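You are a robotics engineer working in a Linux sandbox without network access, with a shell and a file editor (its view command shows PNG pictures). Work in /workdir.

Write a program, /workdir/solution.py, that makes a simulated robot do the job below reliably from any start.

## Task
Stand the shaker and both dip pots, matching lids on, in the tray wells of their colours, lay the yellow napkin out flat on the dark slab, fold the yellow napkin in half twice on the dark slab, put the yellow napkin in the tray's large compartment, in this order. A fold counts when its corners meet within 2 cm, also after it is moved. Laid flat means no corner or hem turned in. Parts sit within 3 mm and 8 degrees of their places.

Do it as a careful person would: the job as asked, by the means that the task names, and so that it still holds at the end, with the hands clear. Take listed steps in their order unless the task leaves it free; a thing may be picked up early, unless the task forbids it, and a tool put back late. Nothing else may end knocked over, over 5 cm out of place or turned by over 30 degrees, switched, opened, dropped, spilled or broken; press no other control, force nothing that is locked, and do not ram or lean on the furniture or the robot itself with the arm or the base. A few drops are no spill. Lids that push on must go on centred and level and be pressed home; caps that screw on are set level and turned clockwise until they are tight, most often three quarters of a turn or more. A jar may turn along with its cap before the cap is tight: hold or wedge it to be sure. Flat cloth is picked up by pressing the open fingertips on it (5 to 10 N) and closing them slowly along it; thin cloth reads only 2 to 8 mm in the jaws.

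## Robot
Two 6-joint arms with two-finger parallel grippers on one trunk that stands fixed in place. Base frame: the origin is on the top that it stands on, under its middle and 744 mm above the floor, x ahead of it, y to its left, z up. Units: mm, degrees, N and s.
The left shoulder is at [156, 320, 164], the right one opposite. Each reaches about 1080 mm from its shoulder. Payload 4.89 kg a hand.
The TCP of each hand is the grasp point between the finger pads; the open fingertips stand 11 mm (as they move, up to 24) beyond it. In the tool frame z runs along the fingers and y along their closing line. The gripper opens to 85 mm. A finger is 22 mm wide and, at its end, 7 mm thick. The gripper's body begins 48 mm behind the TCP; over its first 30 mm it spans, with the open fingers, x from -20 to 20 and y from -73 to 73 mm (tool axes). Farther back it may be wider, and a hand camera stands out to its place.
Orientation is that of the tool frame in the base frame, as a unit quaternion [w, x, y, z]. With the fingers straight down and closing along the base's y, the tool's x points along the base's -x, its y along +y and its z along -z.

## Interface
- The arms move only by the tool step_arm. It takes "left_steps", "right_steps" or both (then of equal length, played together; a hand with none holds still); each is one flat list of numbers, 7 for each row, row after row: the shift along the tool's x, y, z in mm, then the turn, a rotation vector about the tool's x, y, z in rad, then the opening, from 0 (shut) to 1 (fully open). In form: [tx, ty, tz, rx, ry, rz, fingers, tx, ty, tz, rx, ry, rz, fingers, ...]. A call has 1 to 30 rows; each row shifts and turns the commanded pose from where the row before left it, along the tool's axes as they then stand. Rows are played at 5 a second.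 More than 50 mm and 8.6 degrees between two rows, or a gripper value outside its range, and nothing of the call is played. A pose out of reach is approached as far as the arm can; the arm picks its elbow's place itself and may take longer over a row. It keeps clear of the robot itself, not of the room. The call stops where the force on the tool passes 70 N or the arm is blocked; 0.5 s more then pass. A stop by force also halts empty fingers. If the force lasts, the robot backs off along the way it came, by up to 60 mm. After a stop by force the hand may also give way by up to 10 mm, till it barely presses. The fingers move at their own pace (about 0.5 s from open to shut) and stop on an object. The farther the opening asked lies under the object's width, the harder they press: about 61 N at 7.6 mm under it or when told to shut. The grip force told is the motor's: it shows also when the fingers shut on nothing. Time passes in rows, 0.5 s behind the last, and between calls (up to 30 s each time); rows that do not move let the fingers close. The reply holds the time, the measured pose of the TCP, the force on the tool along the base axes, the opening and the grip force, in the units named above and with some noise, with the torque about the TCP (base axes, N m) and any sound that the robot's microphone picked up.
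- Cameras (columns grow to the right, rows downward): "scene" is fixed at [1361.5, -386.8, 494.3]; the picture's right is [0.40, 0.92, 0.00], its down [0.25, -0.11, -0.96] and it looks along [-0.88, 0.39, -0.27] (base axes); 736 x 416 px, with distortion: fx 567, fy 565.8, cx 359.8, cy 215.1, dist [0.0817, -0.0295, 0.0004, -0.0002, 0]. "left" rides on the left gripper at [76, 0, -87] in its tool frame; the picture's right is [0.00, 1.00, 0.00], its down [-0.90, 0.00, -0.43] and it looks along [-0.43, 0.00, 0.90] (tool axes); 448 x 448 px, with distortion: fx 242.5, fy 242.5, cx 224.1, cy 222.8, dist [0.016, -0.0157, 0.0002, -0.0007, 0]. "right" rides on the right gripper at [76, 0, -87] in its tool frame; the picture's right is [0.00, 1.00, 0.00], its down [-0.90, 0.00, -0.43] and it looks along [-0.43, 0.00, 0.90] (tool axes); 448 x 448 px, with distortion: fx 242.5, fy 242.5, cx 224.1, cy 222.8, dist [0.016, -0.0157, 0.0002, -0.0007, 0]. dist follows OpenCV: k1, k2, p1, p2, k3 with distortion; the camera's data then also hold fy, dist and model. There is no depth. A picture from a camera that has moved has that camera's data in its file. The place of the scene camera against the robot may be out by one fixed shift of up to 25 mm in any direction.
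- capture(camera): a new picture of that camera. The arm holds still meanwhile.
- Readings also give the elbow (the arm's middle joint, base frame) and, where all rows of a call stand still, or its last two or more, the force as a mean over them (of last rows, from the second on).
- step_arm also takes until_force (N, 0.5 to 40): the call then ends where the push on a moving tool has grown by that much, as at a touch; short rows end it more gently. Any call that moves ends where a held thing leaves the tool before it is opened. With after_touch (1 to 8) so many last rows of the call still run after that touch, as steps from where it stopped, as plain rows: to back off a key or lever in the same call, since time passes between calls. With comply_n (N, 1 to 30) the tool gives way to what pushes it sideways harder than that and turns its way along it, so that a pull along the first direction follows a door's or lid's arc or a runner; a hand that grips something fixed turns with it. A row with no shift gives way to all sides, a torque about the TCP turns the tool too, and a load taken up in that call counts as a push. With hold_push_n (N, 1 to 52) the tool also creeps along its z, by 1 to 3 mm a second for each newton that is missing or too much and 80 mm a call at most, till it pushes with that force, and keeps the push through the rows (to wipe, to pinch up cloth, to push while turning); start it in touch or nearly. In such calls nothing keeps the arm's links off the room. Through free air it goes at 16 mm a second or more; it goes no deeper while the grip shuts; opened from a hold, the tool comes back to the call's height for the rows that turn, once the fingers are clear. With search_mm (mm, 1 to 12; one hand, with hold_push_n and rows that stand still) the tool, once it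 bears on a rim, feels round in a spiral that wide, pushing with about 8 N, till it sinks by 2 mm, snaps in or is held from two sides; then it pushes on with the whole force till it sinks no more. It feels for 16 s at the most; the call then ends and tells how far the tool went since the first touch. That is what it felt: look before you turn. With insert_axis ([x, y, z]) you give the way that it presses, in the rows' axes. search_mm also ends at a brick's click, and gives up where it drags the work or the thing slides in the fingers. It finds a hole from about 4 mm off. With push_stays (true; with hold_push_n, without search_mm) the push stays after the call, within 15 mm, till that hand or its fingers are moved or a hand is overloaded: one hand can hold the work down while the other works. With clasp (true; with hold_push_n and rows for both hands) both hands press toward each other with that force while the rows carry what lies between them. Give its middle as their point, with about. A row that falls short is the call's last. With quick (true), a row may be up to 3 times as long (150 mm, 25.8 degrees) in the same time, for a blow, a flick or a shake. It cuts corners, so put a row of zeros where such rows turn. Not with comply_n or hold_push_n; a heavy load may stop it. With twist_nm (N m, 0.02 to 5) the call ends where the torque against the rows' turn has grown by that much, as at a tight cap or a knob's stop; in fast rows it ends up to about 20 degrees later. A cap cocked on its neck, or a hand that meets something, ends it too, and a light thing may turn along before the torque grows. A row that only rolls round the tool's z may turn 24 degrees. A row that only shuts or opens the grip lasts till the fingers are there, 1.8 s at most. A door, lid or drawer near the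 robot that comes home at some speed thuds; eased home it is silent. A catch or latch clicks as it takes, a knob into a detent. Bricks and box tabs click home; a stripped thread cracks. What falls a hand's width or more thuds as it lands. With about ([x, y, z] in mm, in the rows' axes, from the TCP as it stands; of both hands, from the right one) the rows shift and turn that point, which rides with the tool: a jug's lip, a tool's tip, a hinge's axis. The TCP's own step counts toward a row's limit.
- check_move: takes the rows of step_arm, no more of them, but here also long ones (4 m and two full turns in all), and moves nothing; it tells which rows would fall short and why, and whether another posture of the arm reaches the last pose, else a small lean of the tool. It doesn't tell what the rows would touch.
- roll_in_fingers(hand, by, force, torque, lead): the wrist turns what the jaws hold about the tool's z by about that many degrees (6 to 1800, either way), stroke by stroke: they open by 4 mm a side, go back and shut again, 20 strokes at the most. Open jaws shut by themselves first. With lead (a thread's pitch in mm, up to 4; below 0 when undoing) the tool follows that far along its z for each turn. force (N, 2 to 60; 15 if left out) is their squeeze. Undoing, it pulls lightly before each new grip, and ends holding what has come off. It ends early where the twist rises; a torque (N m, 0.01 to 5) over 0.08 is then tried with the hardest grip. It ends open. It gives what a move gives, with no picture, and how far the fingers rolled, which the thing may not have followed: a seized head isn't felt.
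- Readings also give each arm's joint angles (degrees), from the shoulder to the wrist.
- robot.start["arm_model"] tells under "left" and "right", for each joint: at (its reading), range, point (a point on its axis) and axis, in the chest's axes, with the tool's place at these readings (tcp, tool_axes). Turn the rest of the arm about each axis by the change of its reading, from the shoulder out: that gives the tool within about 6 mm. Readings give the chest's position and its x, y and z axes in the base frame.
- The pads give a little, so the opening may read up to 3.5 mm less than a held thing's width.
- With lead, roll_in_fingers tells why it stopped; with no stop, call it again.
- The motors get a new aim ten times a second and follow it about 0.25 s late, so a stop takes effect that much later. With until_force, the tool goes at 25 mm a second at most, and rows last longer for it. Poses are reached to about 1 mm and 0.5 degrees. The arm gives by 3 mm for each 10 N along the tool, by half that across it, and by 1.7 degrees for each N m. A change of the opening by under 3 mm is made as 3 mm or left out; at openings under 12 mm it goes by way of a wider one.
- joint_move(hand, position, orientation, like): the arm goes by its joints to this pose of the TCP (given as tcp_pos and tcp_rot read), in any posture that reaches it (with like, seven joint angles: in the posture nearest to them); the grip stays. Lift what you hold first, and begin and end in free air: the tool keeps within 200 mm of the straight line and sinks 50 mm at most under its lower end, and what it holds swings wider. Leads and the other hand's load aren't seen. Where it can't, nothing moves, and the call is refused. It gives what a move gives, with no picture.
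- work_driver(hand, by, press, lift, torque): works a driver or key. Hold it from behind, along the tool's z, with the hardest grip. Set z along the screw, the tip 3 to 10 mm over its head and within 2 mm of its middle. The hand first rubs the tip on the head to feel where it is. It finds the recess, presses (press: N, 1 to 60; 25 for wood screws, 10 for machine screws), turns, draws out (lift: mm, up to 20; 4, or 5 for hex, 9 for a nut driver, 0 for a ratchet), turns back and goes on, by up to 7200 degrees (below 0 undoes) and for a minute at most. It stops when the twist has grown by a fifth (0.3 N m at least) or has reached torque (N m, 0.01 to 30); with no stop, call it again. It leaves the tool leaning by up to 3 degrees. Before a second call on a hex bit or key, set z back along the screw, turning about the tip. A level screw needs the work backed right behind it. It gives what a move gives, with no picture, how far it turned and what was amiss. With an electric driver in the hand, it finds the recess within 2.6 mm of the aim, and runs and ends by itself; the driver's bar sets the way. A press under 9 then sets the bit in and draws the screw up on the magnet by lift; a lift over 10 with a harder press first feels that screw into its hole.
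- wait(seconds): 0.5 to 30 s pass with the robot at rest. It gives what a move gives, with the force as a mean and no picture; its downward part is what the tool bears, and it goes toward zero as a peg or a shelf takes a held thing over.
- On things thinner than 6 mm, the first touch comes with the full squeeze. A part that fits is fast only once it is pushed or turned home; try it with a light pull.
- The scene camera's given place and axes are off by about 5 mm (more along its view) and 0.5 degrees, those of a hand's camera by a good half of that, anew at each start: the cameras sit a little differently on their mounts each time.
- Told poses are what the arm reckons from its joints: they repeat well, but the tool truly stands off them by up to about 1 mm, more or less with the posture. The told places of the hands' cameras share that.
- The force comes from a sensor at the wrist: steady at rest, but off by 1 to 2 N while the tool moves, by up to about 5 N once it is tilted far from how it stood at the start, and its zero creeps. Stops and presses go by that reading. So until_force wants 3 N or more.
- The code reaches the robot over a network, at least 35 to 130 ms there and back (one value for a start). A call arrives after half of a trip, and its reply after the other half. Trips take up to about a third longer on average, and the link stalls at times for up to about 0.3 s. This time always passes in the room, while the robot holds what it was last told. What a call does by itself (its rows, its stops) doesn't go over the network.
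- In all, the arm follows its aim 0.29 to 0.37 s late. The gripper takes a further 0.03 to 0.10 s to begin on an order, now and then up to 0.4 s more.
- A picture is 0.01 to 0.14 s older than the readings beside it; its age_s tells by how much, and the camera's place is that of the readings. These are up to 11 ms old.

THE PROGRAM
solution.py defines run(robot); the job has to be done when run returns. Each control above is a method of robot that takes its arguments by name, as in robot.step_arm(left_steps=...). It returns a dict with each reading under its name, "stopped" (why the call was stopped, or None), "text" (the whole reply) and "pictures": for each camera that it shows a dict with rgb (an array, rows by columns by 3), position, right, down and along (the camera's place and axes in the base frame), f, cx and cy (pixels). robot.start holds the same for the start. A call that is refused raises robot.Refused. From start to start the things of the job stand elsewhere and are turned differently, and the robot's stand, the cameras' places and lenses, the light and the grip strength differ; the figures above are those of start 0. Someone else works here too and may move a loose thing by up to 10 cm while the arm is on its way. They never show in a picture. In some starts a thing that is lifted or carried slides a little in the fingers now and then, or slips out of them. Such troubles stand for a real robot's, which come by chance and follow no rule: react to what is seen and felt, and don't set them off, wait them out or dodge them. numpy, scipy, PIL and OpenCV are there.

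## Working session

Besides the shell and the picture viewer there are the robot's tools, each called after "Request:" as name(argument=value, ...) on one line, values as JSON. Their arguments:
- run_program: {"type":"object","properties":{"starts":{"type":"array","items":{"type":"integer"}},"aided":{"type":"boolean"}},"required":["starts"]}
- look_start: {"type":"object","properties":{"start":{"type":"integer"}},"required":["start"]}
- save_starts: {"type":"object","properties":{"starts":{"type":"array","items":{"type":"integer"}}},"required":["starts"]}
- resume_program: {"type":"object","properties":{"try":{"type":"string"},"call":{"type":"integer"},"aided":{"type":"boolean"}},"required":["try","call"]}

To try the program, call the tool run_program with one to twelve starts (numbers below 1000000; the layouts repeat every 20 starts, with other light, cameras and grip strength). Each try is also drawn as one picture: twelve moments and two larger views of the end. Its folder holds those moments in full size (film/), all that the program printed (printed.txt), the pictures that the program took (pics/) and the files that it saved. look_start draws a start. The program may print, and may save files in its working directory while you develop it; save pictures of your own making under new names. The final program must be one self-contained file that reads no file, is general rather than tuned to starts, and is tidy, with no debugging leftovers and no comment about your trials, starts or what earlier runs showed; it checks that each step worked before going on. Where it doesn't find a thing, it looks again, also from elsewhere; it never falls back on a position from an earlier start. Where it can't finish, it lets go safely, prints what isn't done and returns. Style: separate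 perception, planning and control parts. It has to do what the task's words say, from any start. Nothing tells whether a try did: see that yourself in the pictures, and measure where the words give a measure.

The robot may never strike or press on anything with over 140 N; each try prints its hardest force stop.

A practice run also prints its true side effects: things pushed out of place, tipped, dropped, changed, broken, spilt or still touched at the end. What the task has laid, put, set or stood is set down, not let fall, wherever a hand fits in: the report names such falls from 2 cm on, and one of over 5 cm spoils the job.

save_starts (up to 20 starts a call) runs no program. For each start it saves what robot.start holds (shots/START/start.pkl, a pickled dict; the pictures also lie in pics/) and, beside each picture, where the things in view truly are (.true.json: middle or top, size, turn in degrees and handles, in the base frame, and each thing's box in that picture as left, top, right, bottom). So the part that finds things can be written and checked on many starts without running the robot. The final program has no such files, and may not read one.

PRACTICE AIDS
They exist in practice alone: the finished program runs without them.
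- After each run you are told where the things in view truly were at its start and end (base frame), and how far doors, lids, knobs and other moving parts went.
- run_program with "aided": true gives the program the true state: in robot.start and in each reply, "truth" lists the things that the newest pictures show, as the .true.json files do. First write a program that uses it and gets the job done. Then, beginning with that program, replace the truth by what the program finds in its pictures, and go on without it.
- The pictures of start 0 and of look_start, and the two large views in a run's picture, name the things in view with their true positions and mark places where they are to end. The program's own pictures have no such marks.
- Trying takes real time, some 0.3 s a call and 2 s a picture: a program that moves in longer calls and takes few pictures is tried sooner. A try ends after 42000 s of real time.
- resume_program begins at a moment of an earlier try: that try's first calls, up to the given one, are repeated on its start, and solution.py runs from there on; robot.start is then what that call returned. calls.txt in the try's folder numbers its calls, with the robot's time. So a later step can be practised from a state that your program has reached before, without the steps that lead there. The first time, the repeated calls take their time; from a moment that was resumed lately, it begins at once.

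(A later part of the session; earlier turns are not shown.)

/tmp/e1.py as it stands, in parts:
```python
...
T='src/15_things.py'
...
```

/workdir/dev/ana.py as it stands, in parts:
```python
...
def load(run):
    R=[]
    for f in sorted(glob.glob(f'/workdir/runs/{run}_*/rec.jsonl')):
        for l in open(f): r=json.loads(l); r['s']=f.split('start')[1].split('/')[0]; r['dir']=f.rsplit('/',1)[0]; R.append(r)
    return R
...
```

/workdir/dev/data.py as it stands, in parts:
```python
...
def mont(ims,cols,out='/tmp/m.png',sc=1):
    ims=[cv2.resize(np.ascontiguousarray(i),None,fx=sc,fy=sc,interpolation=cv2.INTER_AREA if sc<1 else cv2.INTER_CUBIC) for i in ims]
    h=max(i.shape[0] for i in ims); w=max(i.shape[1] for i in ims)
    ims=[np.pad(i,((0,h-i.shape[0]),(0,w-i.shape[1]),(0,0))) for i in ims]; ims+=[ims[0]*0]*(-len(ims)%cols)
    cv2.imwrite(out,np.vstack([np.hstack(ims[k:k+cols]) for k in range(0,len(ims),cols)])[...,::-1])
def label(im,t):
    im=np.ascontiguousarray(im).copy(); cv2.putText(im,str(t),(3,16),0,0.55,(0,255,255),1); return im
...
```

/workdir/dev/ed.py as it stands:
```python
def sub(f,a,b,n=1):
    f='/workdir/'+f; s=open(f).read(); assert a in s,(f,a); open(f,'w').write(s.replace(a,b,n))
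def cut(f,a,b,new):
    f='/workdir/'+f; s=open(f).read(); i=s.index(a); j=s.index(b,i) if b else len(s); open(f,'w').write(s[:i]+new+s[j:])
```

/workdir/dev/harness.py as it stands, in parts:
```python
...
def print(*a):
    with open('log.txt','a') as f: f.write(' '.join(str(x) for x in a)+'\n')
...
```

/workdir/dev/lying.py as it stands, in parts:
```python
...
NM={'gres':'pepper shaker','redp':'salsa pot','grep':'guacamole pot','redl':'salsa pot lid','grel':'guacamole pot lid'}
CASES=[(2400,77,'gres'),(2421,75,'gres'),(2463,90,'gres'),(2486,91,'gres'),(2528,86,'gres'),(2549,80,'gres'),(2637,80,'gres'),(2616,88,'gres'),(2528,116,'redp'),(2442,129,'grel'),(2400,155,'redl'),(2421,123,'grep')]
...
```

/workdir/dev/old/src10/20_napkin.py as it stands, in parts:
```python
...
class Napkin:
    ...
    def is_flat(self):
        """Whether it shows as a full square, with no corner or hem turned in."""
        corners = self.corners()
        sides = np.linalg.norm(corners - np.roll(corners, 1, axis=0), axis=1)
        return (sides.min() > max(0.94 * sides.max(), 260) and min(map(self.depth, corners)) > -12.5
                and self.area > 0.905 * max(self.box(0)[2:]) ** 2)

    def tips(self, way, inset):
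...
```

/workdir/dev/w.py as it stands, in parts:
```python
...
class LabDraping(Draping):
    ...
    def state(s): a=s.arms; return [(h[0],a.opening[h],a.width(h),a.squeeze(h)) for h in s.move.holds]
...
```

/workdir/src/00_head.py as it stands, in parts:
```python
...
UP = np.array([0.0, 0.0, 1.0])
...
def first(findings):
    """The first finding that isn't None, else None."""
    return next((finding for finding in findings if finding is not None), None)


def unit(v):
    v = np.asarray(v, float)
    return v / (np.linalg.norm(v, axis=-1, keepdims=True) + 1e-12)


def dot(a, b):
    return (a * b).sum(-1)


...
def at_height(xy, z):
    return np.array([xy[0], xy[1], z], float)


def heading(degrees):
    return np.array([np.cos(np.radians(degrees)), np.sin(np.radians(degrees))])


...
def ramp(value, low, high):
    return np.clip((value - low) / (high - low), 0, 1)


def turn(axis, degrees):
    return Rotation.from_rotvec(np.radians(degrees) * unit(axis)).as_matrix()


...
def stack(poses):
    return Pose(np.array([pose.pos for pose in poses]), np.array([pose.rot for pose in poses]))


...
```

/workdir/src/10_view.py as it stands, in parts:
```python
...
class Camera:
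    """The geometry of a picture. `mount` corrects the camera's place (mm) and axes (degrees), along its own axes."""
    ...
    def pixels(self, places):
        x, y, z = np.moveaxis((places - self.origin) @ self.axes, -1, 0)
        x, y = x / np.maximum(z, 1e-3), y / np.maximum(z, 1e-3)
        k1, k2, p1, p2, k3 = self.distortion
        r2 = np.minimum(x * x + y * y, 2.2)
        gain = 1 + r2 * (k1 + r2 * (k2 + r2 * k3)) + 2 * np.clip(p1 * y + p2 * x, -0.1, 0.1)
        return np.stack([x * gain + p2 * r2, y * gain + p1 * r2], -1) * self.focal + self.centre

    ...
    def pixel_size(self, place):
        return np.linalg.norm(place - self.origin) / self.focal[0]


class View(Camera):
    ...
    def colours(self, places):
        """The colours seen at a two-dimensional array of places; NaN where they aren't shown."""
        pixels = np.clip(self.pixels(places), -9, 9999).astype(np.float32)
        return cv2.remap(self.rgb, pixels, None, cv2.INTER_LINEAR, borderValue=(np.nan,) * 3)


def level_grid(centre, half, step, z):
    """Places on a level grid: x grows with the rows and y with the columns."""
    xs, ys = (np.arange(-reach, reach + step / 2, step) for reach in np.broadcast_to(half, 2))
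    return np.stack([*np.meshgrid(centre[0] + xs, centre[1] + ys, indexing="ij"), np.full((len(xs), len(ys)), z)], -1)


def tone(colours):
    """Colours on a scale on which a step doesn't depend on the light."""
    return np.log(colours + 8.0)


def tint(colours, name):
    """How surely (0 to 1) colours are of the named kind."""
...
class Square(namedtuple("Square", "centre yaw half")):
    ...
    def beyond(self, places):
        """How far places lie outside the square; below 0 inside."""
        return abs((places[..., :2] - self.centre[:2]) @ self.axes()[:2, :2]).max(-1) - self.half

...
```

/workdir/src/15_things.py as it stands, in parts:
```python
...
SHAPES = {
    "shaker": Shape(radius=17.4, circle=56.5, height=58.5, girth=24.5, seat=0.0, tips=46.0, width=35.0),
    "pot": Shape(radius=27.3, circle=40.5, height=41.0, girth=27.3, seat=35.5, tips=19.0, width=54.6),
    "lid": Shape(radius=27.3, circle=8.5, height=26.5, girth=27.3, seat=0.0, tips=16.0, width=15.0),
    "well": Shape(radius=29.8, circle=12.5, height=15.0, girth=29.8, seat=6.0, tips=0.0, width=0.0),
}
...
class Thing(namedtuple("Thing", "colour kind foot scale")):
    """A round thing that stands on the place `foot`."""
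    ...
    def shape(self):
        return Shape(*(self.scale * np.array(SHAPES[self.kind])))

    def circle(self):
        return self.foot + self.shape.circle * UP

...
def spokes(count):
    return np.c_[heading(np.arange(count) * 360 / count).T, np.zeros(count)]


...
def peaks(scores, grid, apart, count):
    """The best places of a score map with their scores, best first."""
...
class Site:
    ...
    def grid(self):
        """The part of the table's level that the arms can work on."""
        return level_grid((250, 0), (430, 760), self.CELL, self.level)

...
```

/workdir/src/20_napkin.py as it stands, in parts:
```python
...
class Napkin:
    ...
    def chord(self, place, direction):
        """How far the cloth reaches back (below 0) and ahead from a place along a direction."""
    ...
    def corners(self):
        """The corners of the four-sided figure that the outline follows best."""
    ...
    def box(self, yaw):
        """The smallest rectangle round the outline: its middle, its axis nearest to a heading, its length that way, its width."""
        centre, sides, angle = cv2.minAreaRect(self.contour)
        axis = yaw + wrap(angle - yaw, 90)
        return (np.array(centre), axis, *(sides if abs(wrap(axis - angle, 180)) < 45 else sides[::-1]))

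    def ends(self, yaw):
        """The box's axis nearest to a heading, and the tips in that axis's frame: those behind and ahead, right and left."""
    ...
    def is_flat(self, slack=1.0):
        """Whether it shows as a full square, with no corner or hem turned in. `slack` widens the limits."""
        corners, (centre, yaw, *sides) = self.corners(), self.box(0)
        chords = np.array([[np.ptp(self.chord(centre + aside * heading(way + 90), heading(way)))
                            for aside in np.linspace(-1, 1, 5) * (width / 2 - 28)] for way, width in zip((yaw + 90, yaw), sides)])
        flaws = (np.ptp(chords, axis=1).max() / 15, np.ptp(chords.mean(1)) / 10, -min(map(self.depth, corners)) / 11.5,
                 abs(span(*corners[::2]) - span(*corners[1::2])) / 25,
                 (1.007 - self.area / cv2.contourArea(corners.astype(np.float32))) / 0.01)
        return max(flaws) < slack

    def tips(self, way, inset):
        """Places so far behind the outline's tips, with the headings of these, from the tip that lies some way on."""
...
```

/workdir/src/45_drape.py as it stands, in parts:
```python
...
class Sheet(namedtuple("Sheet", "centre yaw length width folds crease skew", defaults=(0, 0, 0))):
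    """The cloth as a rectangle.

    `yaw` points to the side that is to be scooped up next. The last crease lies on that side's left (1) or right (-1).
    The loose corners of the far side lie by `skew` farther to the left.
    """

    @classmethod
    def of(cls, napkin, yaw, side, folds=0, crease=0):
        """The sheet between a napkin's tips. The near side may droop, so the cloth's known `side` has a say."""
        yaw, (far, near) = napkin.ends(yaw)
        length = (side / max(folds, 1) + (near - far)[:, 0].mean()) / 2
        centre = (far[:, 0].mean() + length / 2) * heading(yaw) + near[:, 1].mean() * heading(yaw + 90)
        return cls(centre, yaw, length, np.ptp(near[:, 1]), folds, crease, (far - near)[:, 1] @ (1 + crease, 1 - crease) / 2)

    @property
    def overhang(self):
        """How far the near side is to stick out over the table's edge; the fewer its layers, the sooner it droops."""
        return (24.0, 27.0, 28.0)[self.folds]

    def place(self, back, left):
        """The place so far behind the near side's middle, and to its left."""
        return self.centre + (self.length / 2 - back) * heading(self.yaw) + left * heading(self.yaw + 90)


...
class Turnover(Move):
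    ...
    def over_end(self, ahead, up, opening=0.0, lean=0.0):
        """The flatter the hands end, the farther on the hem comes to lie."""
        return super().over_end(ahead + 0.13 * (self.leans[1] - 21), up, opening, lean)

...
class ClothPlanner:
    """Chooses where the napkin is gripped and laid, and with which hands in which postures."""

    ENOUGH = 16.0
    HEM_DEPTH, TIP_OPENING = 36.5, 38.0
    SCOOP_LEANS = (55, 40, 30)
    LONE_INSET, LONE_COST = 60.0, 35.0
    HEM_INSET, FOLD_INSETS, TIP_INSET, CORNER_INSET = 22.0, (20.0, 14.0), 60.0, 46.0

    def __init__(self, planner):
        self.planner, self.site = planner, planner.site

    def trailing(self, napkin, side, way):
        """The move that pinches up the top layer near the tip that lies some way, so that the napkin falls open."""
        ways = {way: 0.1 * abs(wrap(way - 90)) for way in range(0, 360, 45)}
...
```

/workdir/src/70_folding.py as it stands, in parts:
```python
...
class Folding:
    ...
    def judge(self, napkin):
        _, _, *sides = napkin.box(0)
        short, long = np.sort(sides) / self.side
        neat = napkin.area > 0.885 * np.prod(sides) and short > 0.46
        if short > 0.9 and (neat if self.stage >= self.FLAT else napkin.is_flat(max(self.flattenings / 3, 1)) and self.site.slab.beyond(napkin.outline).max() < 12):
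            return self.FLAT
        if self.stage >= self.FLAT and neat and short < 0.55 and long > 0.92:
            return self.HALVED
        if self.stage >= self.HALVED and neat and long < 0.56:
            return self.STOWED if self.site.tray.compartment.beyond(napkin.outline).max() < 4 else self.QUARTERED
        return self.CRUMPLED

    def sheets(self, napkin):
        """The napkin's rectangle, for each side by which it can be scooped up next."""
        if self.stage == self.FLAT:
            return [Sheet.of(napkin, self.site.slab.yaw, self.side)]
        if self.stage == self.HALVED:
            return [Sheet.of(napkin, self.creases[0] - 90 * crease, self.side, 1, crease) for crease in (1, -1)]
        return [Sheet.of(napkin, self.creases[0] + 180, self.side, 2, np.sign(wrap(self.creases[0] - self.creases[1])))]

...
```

```bash
cd /workdir && python3 - <<'E'
import sys; sys.path.insert(0,'dev')
from ed import *
cut('src/20_napkin.py','        corners, (centre, yaw, *sides) = self.corners(), self.box(0)','        flaws = ','''        corners = self.corners()
        chords = np.array([[np.ptp(self.chord((start + end) / 2, unit(end - start)))
                            for start, end in np.linspace(*corners[sides, :], 11)[1::2]]
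                           for sides in ([[0, 3], [1, 2]], [[0, 1], [3, 2]])])
''')
cut('src/45_drape.py','        """The sheet between a napkin\'s tips.','    @property','''        """The sheet between a napkin's tips, of which the loose ones count most.

        The near side may droop, so the length goes mainly by the cloth's known `side`.
        """
        (yaw, (far, near)), weights = napkin.ends(yaw), 0.5 + 0.4 * np.array([crease, -crease])
        length = 0.75 * side / max(folds, 1) + 0.25 * (near - far)[:, 0].mean()
        centre = (far[:, 0] @ weights + length / 2) * heading(yaw) + near[:, 1].mean() * heading(yaw + 90)
        return cls(centre, yaw, length, np.ptp(near[:, 1]), folds, crease, (far - near)[:, 1] @ weights)

''')
sub('src/45_drape.py','0.13 * (self.leans[1] - 21)','0.13 * self.leans[1]')
sub('src/45_drape.py','LONE_COST = 60.0,','LONE_COST = 74.0,')
sub('src/70_folding.py','(neat if self.stage >= self.FLAT else napkin.is_flat(max(self.flattenings / 3, 1)) and self.site.slab.beyond(napkin.outline).max() < 12):','(neat if self.stage >= self.FLAT else self.laid_out(napkin)):')
sub('src/70_folding.py','    def sheets(self','''    def laid_out(self, napkin):
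        """Whether the napkin lies flat on the slab. The more often it has been laid out, the wider the limits."""
        on_slab = self.site.slab.beyond(napkin.outline).max() < 14 * np.clip(self.flattenings, 1, 3)
        return on_slab and napkin.is_flat(max(self.flattenings / 3, 1))

    def sheets(self''')
E
grep -h DROP runs/039_*/log.txt | sort | awk '{print}' | cut -c1-110; cat dev/lying.py; cat dev/t_meas.py | head -40
```

```text
DROP green lid cap 129 tilt 122 z 13 at [-177.   30.] found None
DROP green lid cap 151 tilt 0 z 8 at [-87.  34.] found 4.1
DROP green lid cap 157 tilt 3 z 1 at [  -2. -366.] found 0.4
DROP green pot cap 114 tilt 0 z 0 at [-116. -168.] found 0.3
DROP green pot cap 116 tilt 0 z 6 at [-170.   80.] found 0.7
DROP green pot cap 120 tilt 1 z 1 at [-224.  159.] found 481.2
DROP green pot cap 121 tilt 0 z 0 at [660. 585.] found 0.6
DROP green pot cap 123 tilt 0 z 19 at [-201.   37.] found 0.7
DROP green pot cap 125 tilt 0 z 0 at [ -80. -195.] found 0.9
DROP green pot cap 127 tilt 0 z 1 at [ 24. 275.] found 534.6
DROP green pot cap 127 tilt 0 z 6 at [-157.   75.] found 0.5
DROP green pot cap 134 tilt 0 z 8 at [-88. -78.] found 1.3
DROP green pot cap 135 tilt 1 z 1 at [-223.  159.] found 0.0
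DROP green pot cap 137 tilt 0 z 19 at [-200.   37.] found 2.0
DROP green pot cap 140 tilt 0 z 1 at [ 24. 275.] found 0.8
DROP green pot cap 143 tilt 0 z 6 at [-158.   75.] found 556.5
DROP green pot cap 146 tilt 0 z 0 at [  11. -602.] found 0.7
DROP green pot cap 147 tilt 1 z 1 at [-223.  159.] found 446.0
DROP green pot cap 150 tilt 9 z 22 at [-150.   65.] found 2.7
DROP green pot cap 151 tilt 0 z 19 at [-200.   37.] found 1.5
DROP green pot cap 155 tilt 0 z 1 at [ 24. 276.] found 1.2
DROP green pot cap 158 tilt 0 z 6 at [-157.   75.] found 0.1
DROP grey shaker cap 101 tilt 98 z -2 at [65. 31.] found 231.7
DROP grey shaker cap 103 tilt 7 z 18 at [-142.   32.] found 44.7
DROP grey shaker cap 105 tilt 87 z 2 at [-151.    7.] found None
DROP grey shaker cap 105 tilt 87 z 3 at [-181.   22.] found 28.4
DROP grey shaker cap 107 tilt 0 z 0 at [-70. 149.] found 2.2
DROP grey shaker cap 107 tilt 148 z -60794 at [-6495. -7214.] found 9600.9
DROP grey shaker cap 107 tilt 98 z -8 at [  12. -159.] found 228.5
DROP grey shaker cap 108 tilt 107 z 0 at [-168.    0.] found None
DROP grey shaker cap 109 tilt 98 z -7 at [376. 372.] found 649.7
DROP grey shaker cap 113 tilt 98 z -8 at [-340.  -43.] found 171.4
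DROP grey shaker cap 116 tilt 98 z -2 at [65. 31.] found 232.0
DROP grey shaker cap 119 tilt 87 z 3 at [-189.   18.] found 28.9
DROP grey shaker cap 120 tilt 7 z 18 at [-142.   33.] found 44.4
DROP grey shaker cap 121 tilt 0 z 0 at [-70. 150.] found 2.5
DROP grey shaker cap 123 tilt 87 z 2 at [-149.    6.] found None
DROP grey shaker cap 125 tilt 98 z -8 at [   8. -145.] found 216.1
DROP grey shaker cap 127 tilt 148 z -60794 at [-6526. -7185.] found 9601.0
DROP grey shaker cap 127 tilt 98 z -7 at [377. 370.] found 648.7
DROP grey shaker cap 128 tilt 82 z 9 at [-99.  -9.] found None
DROP grey shaker cap 129 tilt 98 z -8 at [-340.  -43.] found 171.5
DROP grey shaker cap 131 tilt 98 z -2 at [65. 31.] found 231.6
DROP grey shaker cap 134 tilt 87 z 3 at [-189.   18.] found 28.8
DROP grey shaker cap 135 tilt 7 z 18 at [-142.   32.] found 44.5
DROP grey shaker cap 137 tilt 87 z 2 at [-147.    5.] found None
DROP grey shaker cap 140 tilt 82 z 3 at [-142.    4.] found None
DROP grey shaker cap 140 tilt 98 z -7 at [377. 370.] found 16.7
DROP grey shaker cap 142 tilt 98 z -7 at [   8. -145.] found 215.8
DROP grey shaker cap 143 tilt 148 z -60794 at [-6523. -7187.] found 9601.1
DROP grey shaker cap 146 tilt 98 z -2 at [65. 32.] found 231.6
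DROP grey shaker cap 147 tilt 7 z 18 at [-141.   32.] found 44.9
DROP grey shaker cap 150 tilt 98 z -3 at [-303.   -2.] found 165.8
DROP grey shaker cap 151 tilt 87 z 2 at [-148.    5.] found None
DROP grey shaker cap 151 tilt 87 z 3 at [-188.   16.] found 27.5
DROP grey shaker cap 155 tilt 98 z -7 at [377. 371.] found None
DROP grey shaker cap 157 tilt 98 z -7 at [  14. -131.] found 207.1
DROP grey shaker cap 158 tilt 148 z -60794 at [-6510. -7198.] found 9601.5
DROP grey shaker cap 164 tilt 98 z -2 at [65. 31.] found 231.4
DROP grey shaker cap 73 tilt 0 z 0 at [-405. -134.] found 0.6
DROP grey shaker cap 75 tilt 87 z 2 at [-151.    8.] found 20.4
DROP grey shaker cap 75 tilt 98 z -8 at [  12. -158.] found 228.5
DROP grey shaker cap 76 tilt 0 z 6 at [-170.    0.] found 2.1
DROP grey shaker cap 76 tilt 148 z -60794 at [-6442. -7286.] found 9620.2
DROP grey shaker cap 76 tilt 87 z 3 at [-181.   22.] found None
DROP grey shaker cap 77 tilt 98 z -7 at [376. 372.] found 648.8
DROP grey shaker cap 80 tilt 107 z 1 at [-167.   14.] found None
DROP grey shaker cap 80 tilt 98 z -8 at [-340.  -43.] found 45.0
DROP grey shaker cap 86 tilt 0 z -1 at [-71. 150.] found 2.5
DROP grey shaker cap 86 tilt 98 z -2 at [64. 31.] found 231.4
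DROP grey shaker cap 88 tilt 7 z 18 at [-142.   33.] found 44.8
DROP grey shaker cap 90 tilt 87 z 2 at [-151.    8.] found 20.0
DROP grey shaker cap 90 tilt 87 z 3 at [-181.   22.] found 25.5
DROP grey shaker cap 91 tilt 148 z -60794 at [-6474. -7231.] found 9600.5
DROP grey shaker cap 91 tilt 98 z -8 at [  13. -158.] found 228.2
DROP grey shaker cap 92 tilt 107 z 1 at [-167.   14.] found None
DROP grey shaker cap 93 tilt 98 z -7 at [376. 371.] found 650.1
DROP grey shaker cap 96 tilt 98 z -8 at [-340.  -43.] found 171.3
DROP red lid cap 142 tilt 0 z 0 at [-198. -716.] found 0.3
DROP red lid cap 147 tilt 4 z 2 at [-126.  157.] found 1.3
DROP red lid cap 151 tilt 0 z -1 at [-346.  -55.] found 0.9
DROP red lid cap 155 tilt 2 z 7 at [-155.    0.] found None
DROP red lid cap 158 tilt 11 z 44 at [-158.  -74.] found 0.6
DROP red pot cap 101 tilt 0 z 5 at [-153.  -73.] found 0.3
DROP red pot cap 103 tilt 0 z 0 at [-706.  278.] found 0.9
DROP red pot cap 103 tilt 0 z 7 at [-62.  58.] found 0.7
DROP red pot cap 105 tilt 0 z 0 at [-265.  -47.] found 2.2
DROP red pot cap 105 tilt 0 z 1 at [-168. -159.] found 1.6
DROP red pot cap 107 tilt 0 z 1 at [-250.  -89.] found 1.1
DROP red pot cap 107 tilt 0 z 5 at [-152.  -71.] found 1.0
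DROP red pot cap 107 tilt 0 z 6 at [-153.  -74.] found 1.6
DROP red pot cap 108 tilt 0 z -2 at [-245.   58.] found 2.1
DROP red pot cap 109 tilt 0 z 6 at [-71.  63.] found 0.3
DROP red pot cap 113 tilt 0 z 7 at [-173.  -84.] found 1.4
DROP red pot cap 114 tilt 0 z 5 at [-153.  -73.] found 0.2
DROP red pot cap 116 tilt 0 z 0 at [-705.  284.] found 1.0
DROP red pot cap 116 tilt 35 z 9 at [-137. -141.] found 5.5
DROP red pot cap 119 tilt 0 z 1 at [-215. -157.] found 1.8
DROP red pot cap 121 tilt 0 z 6 at [-153.  -74.] found 1.6
DROP red pot cap 129 tilt 0 z 5 at [-154.  -73.] found 0.2
DROP red pot cap 129 tilt 0 z 7 at [-174.  -84.] found 1.4
DROP red pot cap 131 tilt 35 z 9 at [-137. -141.] found 4.8
DROP red pot cap 134 tilt 0 z 1 at [-215. -157.] found 1.7
DROP red pot cap 146 tilt 35 z 9 at [-137. -141.] found 5.4
DROP red pot cap 150 tilt 0 z 10 at [-147.  -69.] found 0.9
DROP red pot cap 151 tilt 0 z 1 at [-215. -157.] found 1.4
DROP red pot cap 164 tilt 35 z 9 at [-137. -141.] found 5.1
DROP red pot cap 89 tilt 0 z 5 at [-153.  -73.] found 0.3
DROP red pot cap 91 tilt 0 z 0 at [-707.  278.] found 0.5
import sys; sys.path.insert(0,'dev'); from data import *
G=src(); globals().update(G)
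NM={'gres':'pepper shaker','redp':'salsa pot','grep':'guacamole pot','redl':'salsa pot lid','grel':'guacamole pot lid'}
CASES=[(2400,77,'gres'),(2421,75,'gres'),(2463,90,'gres'),(2486,91,'gres'),(2528,86,'gres'),(2549,80,'gres'),(2637,80,'gres'),(2616,88,'gres'),(2528,116,'redp'),(2442,129,'grel'),(2400,155,'redl'),(2421,123,'grep')]
if __name__=='__main__':
  ims=[]
  for s,n,k in CASES:
    sl,C,view=state('runs/039_start%d'%s,G); C=[c for c in C if n-15<c['n']<=n]; t=[c['truth'][NM[k]] for c in C if NM[k] in c['truth']][-1]; p=np.array(t['centre']); o=[]
    for c in C:
        if NM[k] in c['truth'] and span(c['truth'][NM[k]]['centre'],p)<3:
            v=view(c); im=v.colours(level_grid(p,55,.7,p[2])); o.append((np.isnan(im[40:-40,40:-40]).mean()*2000+np.linalg.norm(v.origin-p),label(np.nan_to_num(im).clip(0,255).astype(np.uint8),'%d %d'%(s,c['n']))))
    o=[x[1] for x in sorted(o,key=lambda x:x[0])]; ims+=(o+o)[:2]
  mont(ims,8)
import sys; sys.path.insert(0,'dev')
from data import *
G=src(); globals().update({k:v for k,v in G.items() if k[0]!='_'})
N={'pepper shaker':('grey','shaker'),'salsa pot':('red','pot'),'guacamole pot':('green','pot'),'salsa pot lid':('red','lid'),'guacamole pot lid':('green','lid')}
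def true_things(T):
    tr=T['bamboo tasting tray']; sc=tr['size'][1]/322; A=turn(UP,tr['yaw']); z=tr['foot_top_z'][0]
    out=[Thing(*k,at_height(T[n]['centre'],T[n]['foot_top_z'][0]),sc) for n,k in N.items() if n in T]
    out+=[Thing(c,'well',at_height(tr['centre']+A@[k*74.5,114.4,0]*sc,z),sc) for c,k in(('grey',0),('red',-1),('green',1))]
    return [t for t in out if not any(span(t.foot,o.foot)<10 and o.foot[2]>t.foot[2] for o in out)]
if __name__=='__main__':
  for d in sys.argv[1:]:
    s,C,view=state(d,G); T={}; print(d,s)
    for c in C:
        T.update(c['truth'])
        if 'bamboo tasting tray' not in T: continue
        cam=Camera(c['pic'])
        for t in true_things(T):
            px=cam.pixels(t.circle())
            if abs(px[0]-224)<12 and 150<px[1]<215 and np.linalg.norm(cam.origin-t.circle())<400:
                v=view(c); grid=level_grid(t.foot,59,1.2,t.circle()[2]); near=np.linalg.norm(grid-t.circle(),axis=-1)<14
                (ce,score),=peaks(circle_scores([v],grid,t.shape.radius,t.colour,[1.0])*near,grid,1,1); r=t.shape.radius; ce,share=centre_of_rings(v,ce,r)
                inner,rim=np.nan_to_num(v.colours(ce+r*np.array([0.7,0.93])[:,None,None]*spokes(36)).max(-1),nan=1.0)+1
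                ray=ce-v.origin; u=unit(ray[:2]); e=(ce-t.circle())[:2]
                print(c['n'],c['cam'][0],*t.key,'obl %.2f sc %.2f sh %.2f r %.3f hol %.2f  e %.1f %.1f'%(np.hypot(*ray[:2])/-ray[2],score,share,r/t.shape.radius,np.median(inner/rim),e@u,e@left_of(u)),'' if measure_thing(v,t) else 'FAIL')
```

```bash
cd /workdir && cat dev/data.py && python3 dev/lying.py && python3 - <<'E'
import pickle
c=pickle.load(open('/workdir/runs/039_start2400/cap077.pk','rb'))
for k,v in c['truth'].items():
    if 'shaker' in k or 'pot' in k: print(v)
E
```

```text
import pickle,glob,re,numpy as np,cv2,sys,os
def caps(d):
    tags={int(m[1]):m[2] for m in re.finditer(r'^tag (\d+) (.*)$',open(d+'/log.txt').read(),re.M)}
    out=[]
    for f in sorted(glob.glob(d+'/cap*.pk')):
        c=pickle.load(open(f,'rb')); c['n']=int(f[-6:-3]); c['tag']=tags.get(c['n'],''); out.append(c)
    return out
def src():
    G={}; exec(compile(''.join(open(f).read() for f in sorted(glob.glob('/workdir/src/*.py'))),'src','exec'),G); return G
def mont(ims,cols,out='/tmp/m.png',sc=1):
    ims=[cv2.resize(np.ascontiguousarray(i),None,fx=sc,fy=sc,interpolation=cv2.INTER_AREA if sc<1 else cv2.INTER_CUBIC) for i in ims]
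    h=max(i.shape[0] for i in ims); w=max(i.shape[1] for i in ims)
    ims=[np.pad(i,((0,h-i.shape[0]),(0,w-i.shape[1]),(0,0))) for i in ims]; ims+=[ims[0]*0]*(-len(ims)%cols)
    cv2.imwrite(out,np.vstack([np.hstack(ims[k:k+cols]) for k in range(0,len(ims),cols)])[...,::-1])
def label(im,t):
    im=np.ascontiguousarray(im).copy(); cv2.putText(im,str(t),(3,16),0,0.55,(0,255,255),1); return im
if __name__=='__main__':
    C=caps(sys.argv[1]); sel=eval(sys.argv[4]) if len(sys.argv)>4 else range(999)
    mont([label(c['pic']['rgb'],'%d %s %s'%(c['n'],c['cam'][0],c['tag'])) for c in C if c['n'] in sel],int(sys.argv[2]),sc=float(sys.argv[3]))
def views(d,G,cal=None):
    cal=cal or pickle.load(open('/workdir/dev/cal.pk','rb'))[d]; s=G['Square'](*cal[:3]); m=cal[3]; C=caps(d); T={}
    W={h:G['table_white']([G['View'](c['pic'],m[h]) for c in C if c['cam']==h and c['tag']=='cal'],s) for h in m}
    for c in C:
        T.update(c['truth']); h=c['cam']; p=c['pic']
        if 'left_joint angles' in c['read']:
            L={k:G['arm_shape'](k,np.delete(c['read'][k+'_joint angles'],2))[1] for k in m}; parts=[G['part'](L[h],G['ARM']),L[G['OTHER'][h]]]
        else:
            R=np.stack([p['right'],p['down'],p['along']],-1)@np.array([[0,1,0],[-.9026,0,-.4305],[-.4305,0,.9026]])
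            parts=[G['part'](G['arm_shape'](h,G['arm_joints'](h,G['Pose'](p['position']-R@[76,0,-87],R)))[1],G['ARM'])]
        c['v']=G['View'](p,m[h],W[h],G['joined'](*parts,G['TRUNK']))
    return s,C,T
def state(d,G):
    """slab, mounts, whites of a run (from eyes.pk or recomputed), and the caps with views"""
    C=caps(d)
    if os.path.exists(d+'/eyes.pk'): s,m,W=pickle.load(open(d+'/eyes.pk','rb')); s=G['Square'](*s)
    else:
        P=[(c['cam'],c['pic']) for c in C[1:9]]; s,m=G['calibrate'](P,G['find_slab'](G['View'](C[0]['pic'])))
        W={h:G['table_white']([G['View'](p,m[h]) for k,p in P if k==h],s) for h in m}; pickle.dump((tuple(s),m,W),open(d+'/eyes.pk','wb'))
    def view(c):
        h=c['cam']; L={k:G['arm_shape'](k,np.delete(c['read'][k+'_joint angles'],2))[1] for k in m}
        return G['View'](c['pic'],m[h],W[h],G['joined'](G['part'](L[h],G['ARM']),L[G['OTHER'][h]],G['TRUNK']))
    return s,C,view
{'name': 'salsa pot', 'centre': [-82.0, -144.0, 16.0], 'size': [53.0, 53.0, 40.0], 'yaw': 50.0, 'tilt': 0, 'foot_top_z': [-4.0, 36.0]}
{'name': 'salsa pot lid', 'centre': [80.0, -99.0, 8.0], 'size': [53.0, 53.0, 26.0], 'yaw': -134.0, 'tilt': 0, 'foot_top_z': [-4.0, 21.0]}
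{'name': 'guacamole pot', 'centre': [105.0, -299.0, 16.0], 'size': [53.0, 53.0, 40.0], 'yaw': -128.0, 'tilt': 0, 'foot_top_z': [-4.0, 36.0]}
{'name': 'guacamole pot lid', 'centre': [194.0, -242.0, 8.0], 'size': [53.0, 53.0, 26.0], 'yaw': -53.0, 'tilt': 0, 'foot_top_z': [-4.0, 21.0]}
{'name': 'pepper shaker', 'centre': [198.0, -37.0, 17.0], 'size': [48.0, 48.0, 57.0], 'yaw': -150.0, 'tilt': 98, 'foot_top_z': [-11.0, 44.0]}
```

View /tmp/m.png

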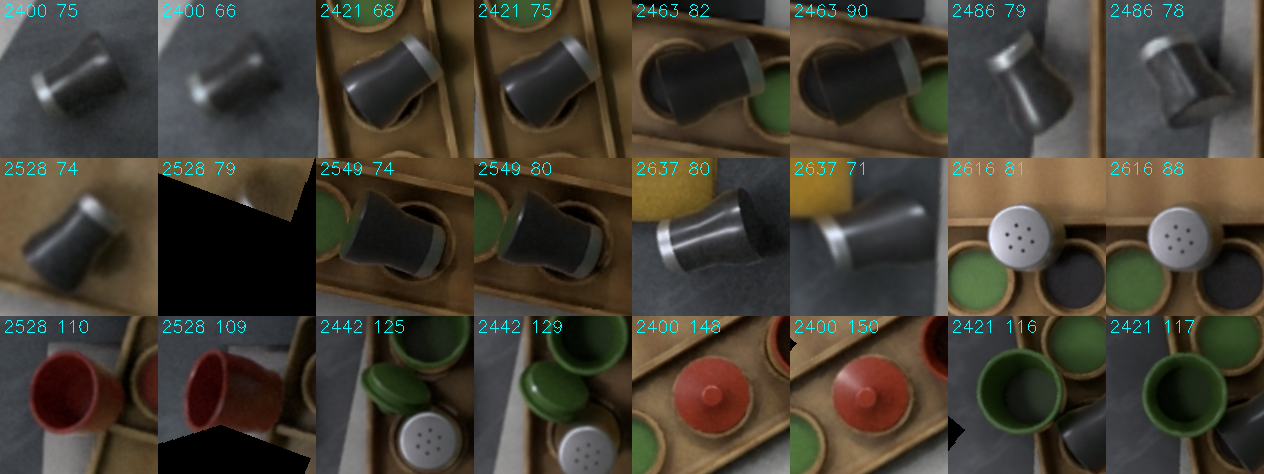

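```bash
cd /workdir && cat > /tmp/prof.py <<'E'
import sys; sys.path.insert(0,'dev'); from data import *
G=src(); globals().update({k:v for k,v in G.items() if k[0]!='_'})
best={}
for d in sorted(glob.glob('runs/039_*'))[:8]:
    sl,C,view=state(d,G)
    for c in C:
        for n in ('pepper shaker','salsa pot','salsa pot lid','guacamole pot lid'):
            t=c['truth'].get(n)
            if t and t['tilt']==0:
                cam=Camera(c['pic']); p=np.array(t['centre']); s=cam.origin-p; px=cam.pixels(p); el=np.degrees(np.arcsin(unit(s)[2]))
                if 40<px[0]<408 and 40<px[1]<240: best.setdefault(n,[]).append((np.linalg.norm(s)/10+el,el,d,c['n'],c,view,t))
ims=[]
for n,L in best.items():
    L.sort(key=lambda x:x[0])
    for _,el,d,k,c,view,t in L[:3]:
        v=view(c); p=np.array(t['centre']); s=unit(v.origin-p); r=unit(np.cross(UP,s)); sc=t['size'][0]/(49.3 if 'shaker' in n else 54.6)
        g=at_height(p,t['foot_top_z'][0])+sc*(np.arange(70,-20,-.33)[:,None,None]*UP+np.arange(-40,40,.33)[None,:,None]*r)
        im=np.nan_to_num(v.colours(g)*1.3).clip(0,255).astype(np.uint8); im[212%30::30,::6]=255; im[::6,121%30::30]=255
        ims.append(label(im,'el%d'%el))
mont(ims,6)
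E
python3 /tmp/prof.py
```

```text
(no output)
```

View /tmp/m.png

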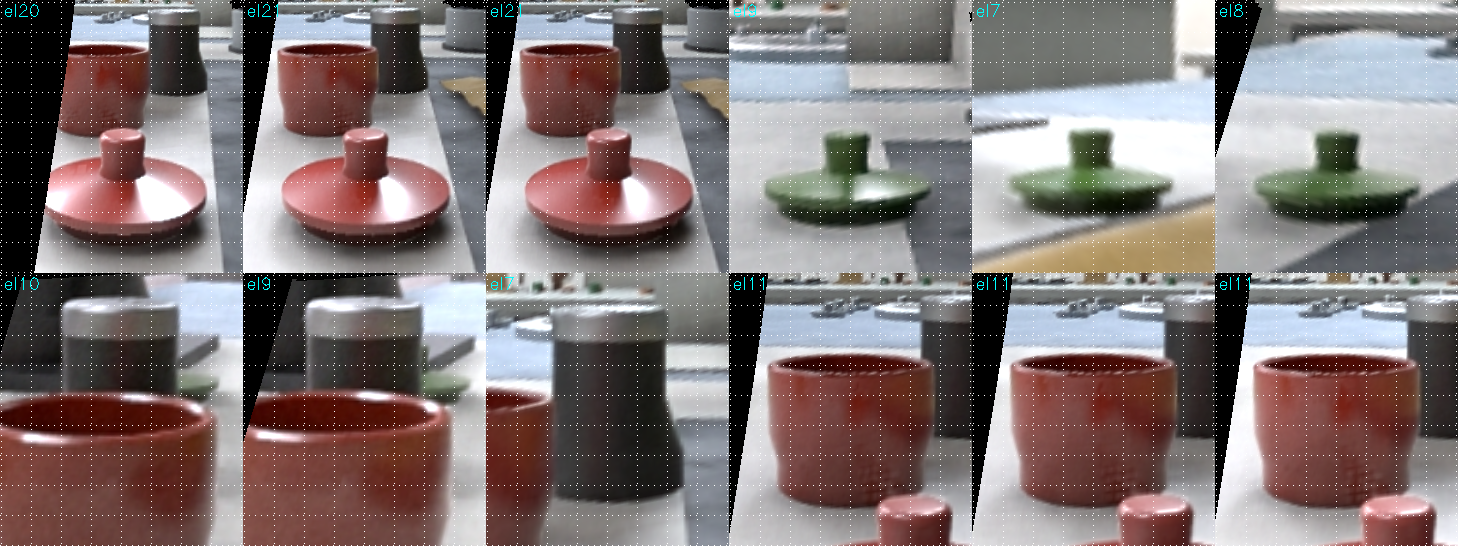

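```bash
cd /workdir && cat > src/17_strays.py <<'E'


# ======================================================================================
# Perception: things that have fallen
# ======================================================================================

PROFILES = {  # heights, and the radii there
    "shaker": ((0, 11, 33, 48, 49, 57, 58.5), (24.5, 24.5, 17.8, 17.5, 18.2, 18.2, 16)),
    "pot": ((0, 11, 25, 41), (24.5, 24.5, 27.3, 27.3)),
    "lid": ((0, 5, 5.5, 8.5, 14, 26.5), (23, 23, 27.3, 27.3, 7, 7.5)),
}


@functools.lru_cache
def outlines(kind, count=36):
    """For each degree by which the line of sight leans from a thing's axis toward its x: its outline, round its middle."""
    heights = np.linspace(0, SHAPES[kind].height, 60)
    skin = np.vstack([np.interp(height, *PROFILES[kind]) * spokes(180) + (height - heights.mean()) * UP for height in heights])
    found = []
    for angle in range(181):
        x, y, z = (skin @ turn([0, 1, 0], angle)).T
        slots = np.round(np.arctan2(y, x) / np.pi * count) % (2 * count)
        found.append(skin[np.ravel(ndimage.maximum_position(np.hypot(x, y) / (300 - z), slots, range(0, 2 * count, 2)))])
    return np.array(found)


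def likeness(view, thing, middles, axes, slack):
    """How well a view shows a thing's outline, to within `slack`, for each of some places of its middle and axes."""
    sights = unit(view.origin - middles)
    aside = unit(np.cross(axes, sights))
    frames = thing.scale * np.stack([np.cross(aside, axes), aside, axes], 1)
    rims = outlines(thing.kind)[np.degrees(np.arccos(dot(axes, sights))).round().astype(int)] @ frames
    outward = unit(np.cross(np.roll(rims, -1, axis=1) - np.roll(rims, 1, axis=1), sights[:, None]))
    inner, outer = (view.colours(middles[:, None] + rims + way * outward) for way in (-slack, slack))
    steps = np.linalg.norm(tone(inner) - tone(outer), axis=-1)
    scores = np.nan_to_num(tint(inner, thing.colour) * steps / (steps + 0.15)).mean(1)
    if thing.kind == "shaker":
        marks = np.vstack([radius * spokes(12)[[-1, 0, 1]] + up * UP for up, radius in ((24, 18), (-18, 24.5), (-7, 21), (4, 18))])
        seen = view.colours(middles[:, None] + marks @ frames)
        light = tone(seen).mean(-1)
        scores *= np.nan_to_num(ramp(np.median(light[:, :3], 1) - np.median(light[:, 3:], 1), 0, 0.4) * tint(seen, "grey").mean(1))
    return scores


def likely_strays(views, grid, barred, thing):
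    """Where on a grid a thing may stand or lie, the likeliest place first. `barred` marks the cells where it can't."""
    middles = grid[::3, ::3][~barred[::3, ::3]] + 0.45 * thing.shape.height * UP
    scores = np.sort([np.max([likeness(view, thing, middles, axis + 0 * middles, 5) for axis in (UP, *spokes(12))], axis=0)
                      for view in views], axis=0)
    return [place for place, score in peaks(scores[-1], middles, 45, 4) if score > 0.2]


def fit_stray(views, thing, place, random):
    """The thing near a place as it stands or lies, by close views from several sides, and how well they show it."""
    middles, axes = place + random.uniform(-20, 20, (20000, 3)), unit(random.normal(0, 1, (20000, 3)))
    for slack in (5, 4, 3, 2.5, 2, 1.5, 1.5):
        scores = np.mean([likeness(view, thing, middles, axes, slack) for view in views], axis=0)
        best = np.repeat(np.argsort(-scores)[:int(6 * slack ** 2)], int(600 / slack ** 2))
        middle, axis = middles[best[0]], axes[best[0]]
        middles = middles[best] + random.normal(0, 0.6 * slack - 0.4, (len(best), 3))
        axes = unit(axes[best] + random.normal(0, 0.04 * slack - 0.02, (len(best), 3)))
    return middle, axis, scores.max()
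E
cat > dev/t_stray.py <<'E'
import sys,time; sys.path.insert(0,'dev'); from data import *
G=src(); globals().update({k:v for k,v in G.items() if k[0]!='_'})
from lying import NM,CASES
KEY={'gres':('grey','shaker'),'redp':('red','pot'),'grep':('green','pot'),'redl':('red','lid'),'grel':('green','lid')}
def cases():
  for s,n,k in CASES:
    sl,C,view=state('runs/039_start%d'%s,G); T={}
    for c in C[:n]: T.update(c['truth'])
    t=T[NM[k]]; p=np.array(t['centre']); o=[]
    for c in C:
        if NM[k] in c['truth'] and np.linalg.norm(c['truth'][NM[k]]['centre']-p)<2 and c['truth'][NM[k]]['tilt']==t['tilt']:
            v=view(c); im=v.colours(level_grid(p,36,2,p[2]))
            if np.isnan(im).mean()<.03: o.append(v)
    yield s,k,t,p,Thing(*KEY[k],None,T['bamboo tasting tray']['size'][1]/322),sorted(o,key=lambda v:np.linalg.norm(v.origin-p)),sl
def draw(v,th,m,a):
    s=unit(v.origin-m); aside=unit(np.cross(a,s)); rim=m+outlines(th.kind)[int(round(np.degrees(np.arccos(a@s))))]@(th.scale*np.array([np.cross(aside,a),aside,a]))
    c=v.pixels(m); z=v.pixel_size(m)/.7; im=cv2.warpAffine(np.nan_to_num(v.rgb).clip(0,255).astype(np.uint8),np.array([[z,0,70-z*c[0]],[0,z,70-z*c[1]]]),(140,140),flags=cv2.INTER_CUBIC)
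    for q in (v.pixels(rim)-c)*z+70: cv2.circle(im,tuple(q.round().astype(int)),0,(0,255,255),-1)
    return im
if __name__=='__main__':
  ims=[]
  for s,k,t,p,th,V,sl in cases():
    use=[V[0]]
    for v in V:
        if len(use)<3 and all(unit(v.origin-p)@unit(u.origin-p)<.94 for u in use): use.append(v)
    t0=time.time(); m,a,sc=fit_stray(use,th,at_height(p+[7,-7,0],sl.centre[2]+.45*th.shape.height+6),np.random.default_rng(0))
    print(s,k,[int(np.linalg.norm(v.origin-p)) for v in use],(m-p).round(1),'tilt',t['tilt'],round(np.degrees(np.arccos(a[2]))),round(sc,2),'%.0fs'%(time.time()-t0)); ims+=[draw(v,th,m,a) for v in (use*3)[:3]]
  mont(ims,12)
E
python3 dev/t_stray.py
```

```text
2400 gres [286, 300, 324] [ 1.1 -0.7 -2.7] tilt 98 97 0.65 1s
2421 gres [254, 279, 485] [1.4 0.7 2.3] tilt 87 86 0.35 1s
2463 gres [257, 336, 344] [-3.3  1.3 -4.1] tilt 87 75 0.33 1s
2486 gres [349, 530, 539] [-0.3  8.8 -6.7] tilt 98 108 0.64 1s
2528 gres [304, 496, 617] [ 3.2 -1.7 -5.2] tilt 98 103 0.41 1s
2549 gres [254, 605] [ 5.9  1.7 -9.5] tilt 107 95 0.35 1s
2637 gres [288, 313, 543] [ 1.   0.5 -2.2] tilt 98 92 0.6 1s
2616 gres [237, 247, 261] [ 21.5  13.9 -25.7] tilt 7 38 0.37 1s
2528 redp [280, 281, 359] [-0.3  0.2  0.4] tilt 35 42 0.66 1s
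2442 grel [268, 620] [1.2 0.2 0.2] tilt 122 119 0.56 1s
2400 redl [269, 610] [1.2 0.2 3.1] tilt 2 7 0.79 1s
2421 grep [238, 285, 497] [-2.1 -0.1  3.1] tilt 0 168 0.62 1s
```

View /tmp/m.png

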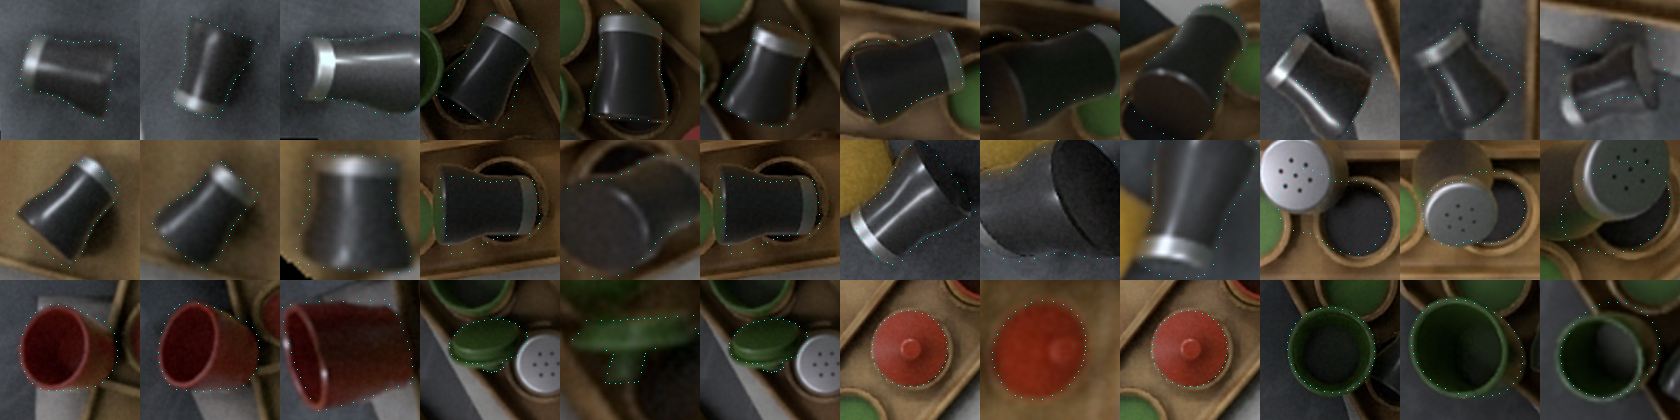

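```bash
cd /workdir && python3 - <<'E'
import sys; sys.path.insert(0,'dev')
from ed import *
cut('src/17_strays.py','\n\n@functools','def likely_strays','''HEADS = {"shaker": 49.0, "pot": 39.0, "lid": 17.0}  # the heights at which cap, rim and knob begin


@functools.lru_cache
def outlines(kind, lowest, count=30):
    """The outline of a thing above a height, seen from each degree between its axis and its x; places count from its middle."""
    heights, found = np.linspace(lowest, SHAPES[kind].height, 60), []
    skin = np.vstack([np.interp(height, *PROFILES[kind]) * spokes(360) + (height - heights.mean()) * UP for height in heights])
    for angle in range(181):
        x, y, z = (skin @ turn([0, 1, 0], angle)).T
        x, y = x / x.max() / (300 - z), y / y.max() / (300 - z)
        slots = np.round(np.arctan2(y, x) / np.pi * count) % (2 * count)
        found.append(skin[np.ravel(ndimage.maximum_position(np.hypot(x, y), slots, range(0, 2 * count, 2)))])
    return np.array(found) + lowest / 2 * UP


def likeness(view, thing, middles, axes, slack):
    """How well a view shows a thing's outlines, to within `slack`, for each of some places of its middle and axes."""
    sights, scores = unit(view.origin - middles), 0.0
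    aside = unit(np.cross(axes, sights))
    frames = thing.scale * np.stack([np.cross(aside, axes), aside, axes], 1)
    for lowest, weight in ((0.0, 0.65), (HEADS[thing.kind], 0.35)):
        rims = outlines(thing.kind, lowest)[np.degrees(np.arccos(dot(axes, sights))).round().astype(int)] @ frames
        outward = unit(np.cross(np.roll(rims, -1, axis=1) - np.roll(rims, 1, axis=1), sights[:, None]))
        inner, outer = (view.colours(middles[:, None] + rims + way * outward) for way in (-slack, slack))
        steps = np.linalg.norm(tone(inner) - tone(outer), axis=-1)
        filled = 1.0 if thing.kind == "shaker" else tint(inner, thing.colour)  # its sides mirror what is round it
        scores += weight * np.nan_to_num(filled * steps / (steps + 0.15)).mean(1)
    return scores * capped(view, middles, frames) if thing.kind == "shaker" else scores


def capped(view, middles, frames):
    """How surely a view shows a light cap on a dark grey body, for shakers that have their x turned toward it."""
    marks = np.vstack([radius * spokes(12)[[-1, 0, 1]] + up * UP for up, radius in ((26, 16), (-18, 24), (-4, 20), (10, 18))])
    seen = view.colours(middles[:, None] + marks @ frames)
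    cap, body = (np.median(light, axis=1) for light in np.split(tone(seen).mean(-1), [3], axis=1))
    return np.nan_to_num(ramp(cap - body, 0, 0.4) * ramp(tint(seen, "grey").mean(1), -0.5, 0.7))


''')
E
python3 dev/t_stray.py
```

```text
2400 gres [286, 300, 324] [ 1.  -0.9 -2.1] tilt 98 90 0.66 2sTraceback (most recent call last):
  File "/workdir/dev/t_stray.py", line 27, in <module>
    print(s,k,[int(np.linalg.norm(v.origin-p)) for v in use],(m-p).round(1),'tilt',t['tilt'],round(np.degrees(np.arccos(a[2]))),round(sc,2),'%.0fs'%(time.time()-t0)); ims+=[draw(v,th,m,a) for v in (use*3)[:3]]
                                                                                                                                                                             ~~~~^^^^^^^^^^
  File "/workdir/dev/t_stray.py", line 16, in draw
    s=unit(v.origin-m); aside=unit(np.cross(a,s)); rim=m+outlines(th.kind)[int(round(np.degrees(np.arccos(a@s))))]@(th.scale*np.array([np.cross(aside,a),aside,a]))
                                                         ~~~~~~~~^^^^^^^^^
TypeError: outlines() missing 1 required positional argument: 'lowest'
```

View /tmp/m.png

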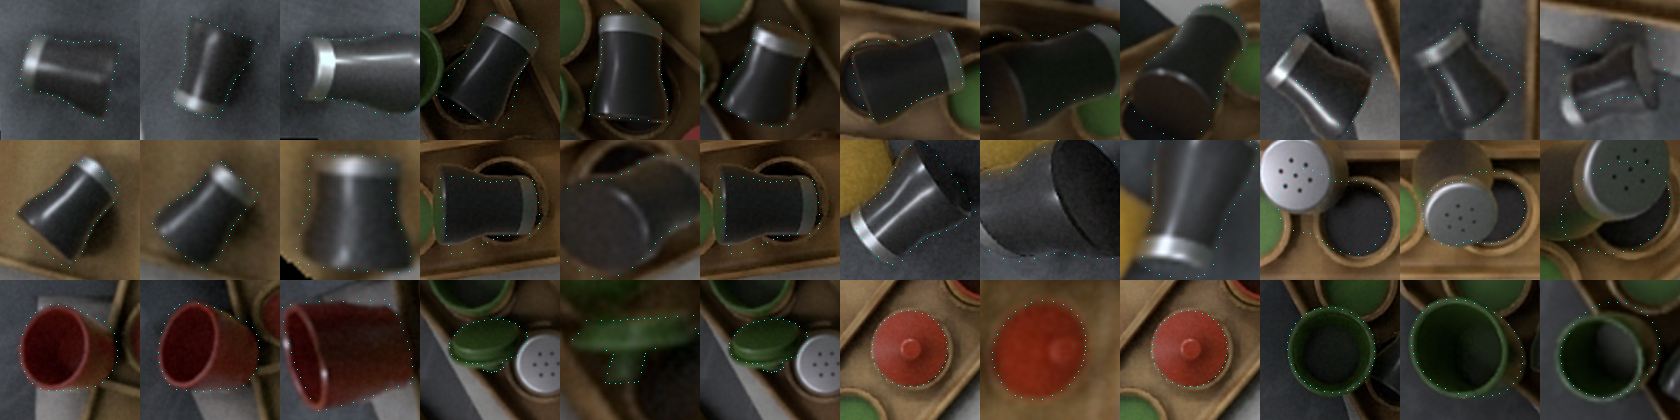

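```bash
cd /workdir && sed -i 's/rim=m+outlines(th.kind)\[/rim=m+np.hstack([outlines(th.kind,0.),outlines(th.kind,HEADS[th.kind])])[/' dev/t_stray.py && python3 dev/t_stray.py
```

```text
2400 gres [286, 300, 324] [ 1.  -0.9 -2.1] tilt 98 90 0.66 2s
2421 gres [254, 279, 485] [0.  1.3 1.8] tilt 87 78 0.82 1s
2463 gres [257, 336, 344] [-1.8  2.4 -2.3] tilt 87 85 0.68 1s
2486 gres [349, 530, 539] [-0.6  2.   3.1] tilt 98 107 0.69 1s
2528 gres [304, 496, 617] [ 2.2 -0.9  0.2] tilt 98 103 0.69 1s
2549 gres [254, 605] [ 1.1  0.4 -2.2] tilt 107 113 0.74 1s
2637 gres [288, 313, 543] [-1.9  4.5 -6.6] tilt 98 87 0.66 1s
2616 gres [237, 247, 261] [11.4  9.3  4.6] tilt 7 32 0.75 1s
2528 redp [280, 281, 359] [0.4 0.2 0.5] tilt 35 44 0.72 2s
2442 grel [268, 620] [-13.6  -2.4  10. ] tilt 122 102 0.62 1s
2400 redl [269, 610] [0.3 0.2 4.9] tilt 2 5 0.76 1s
2421 grep [238, 285, 497] [ 0.4  4.2 -2.8] tilt 0 13 0.66 1s
```

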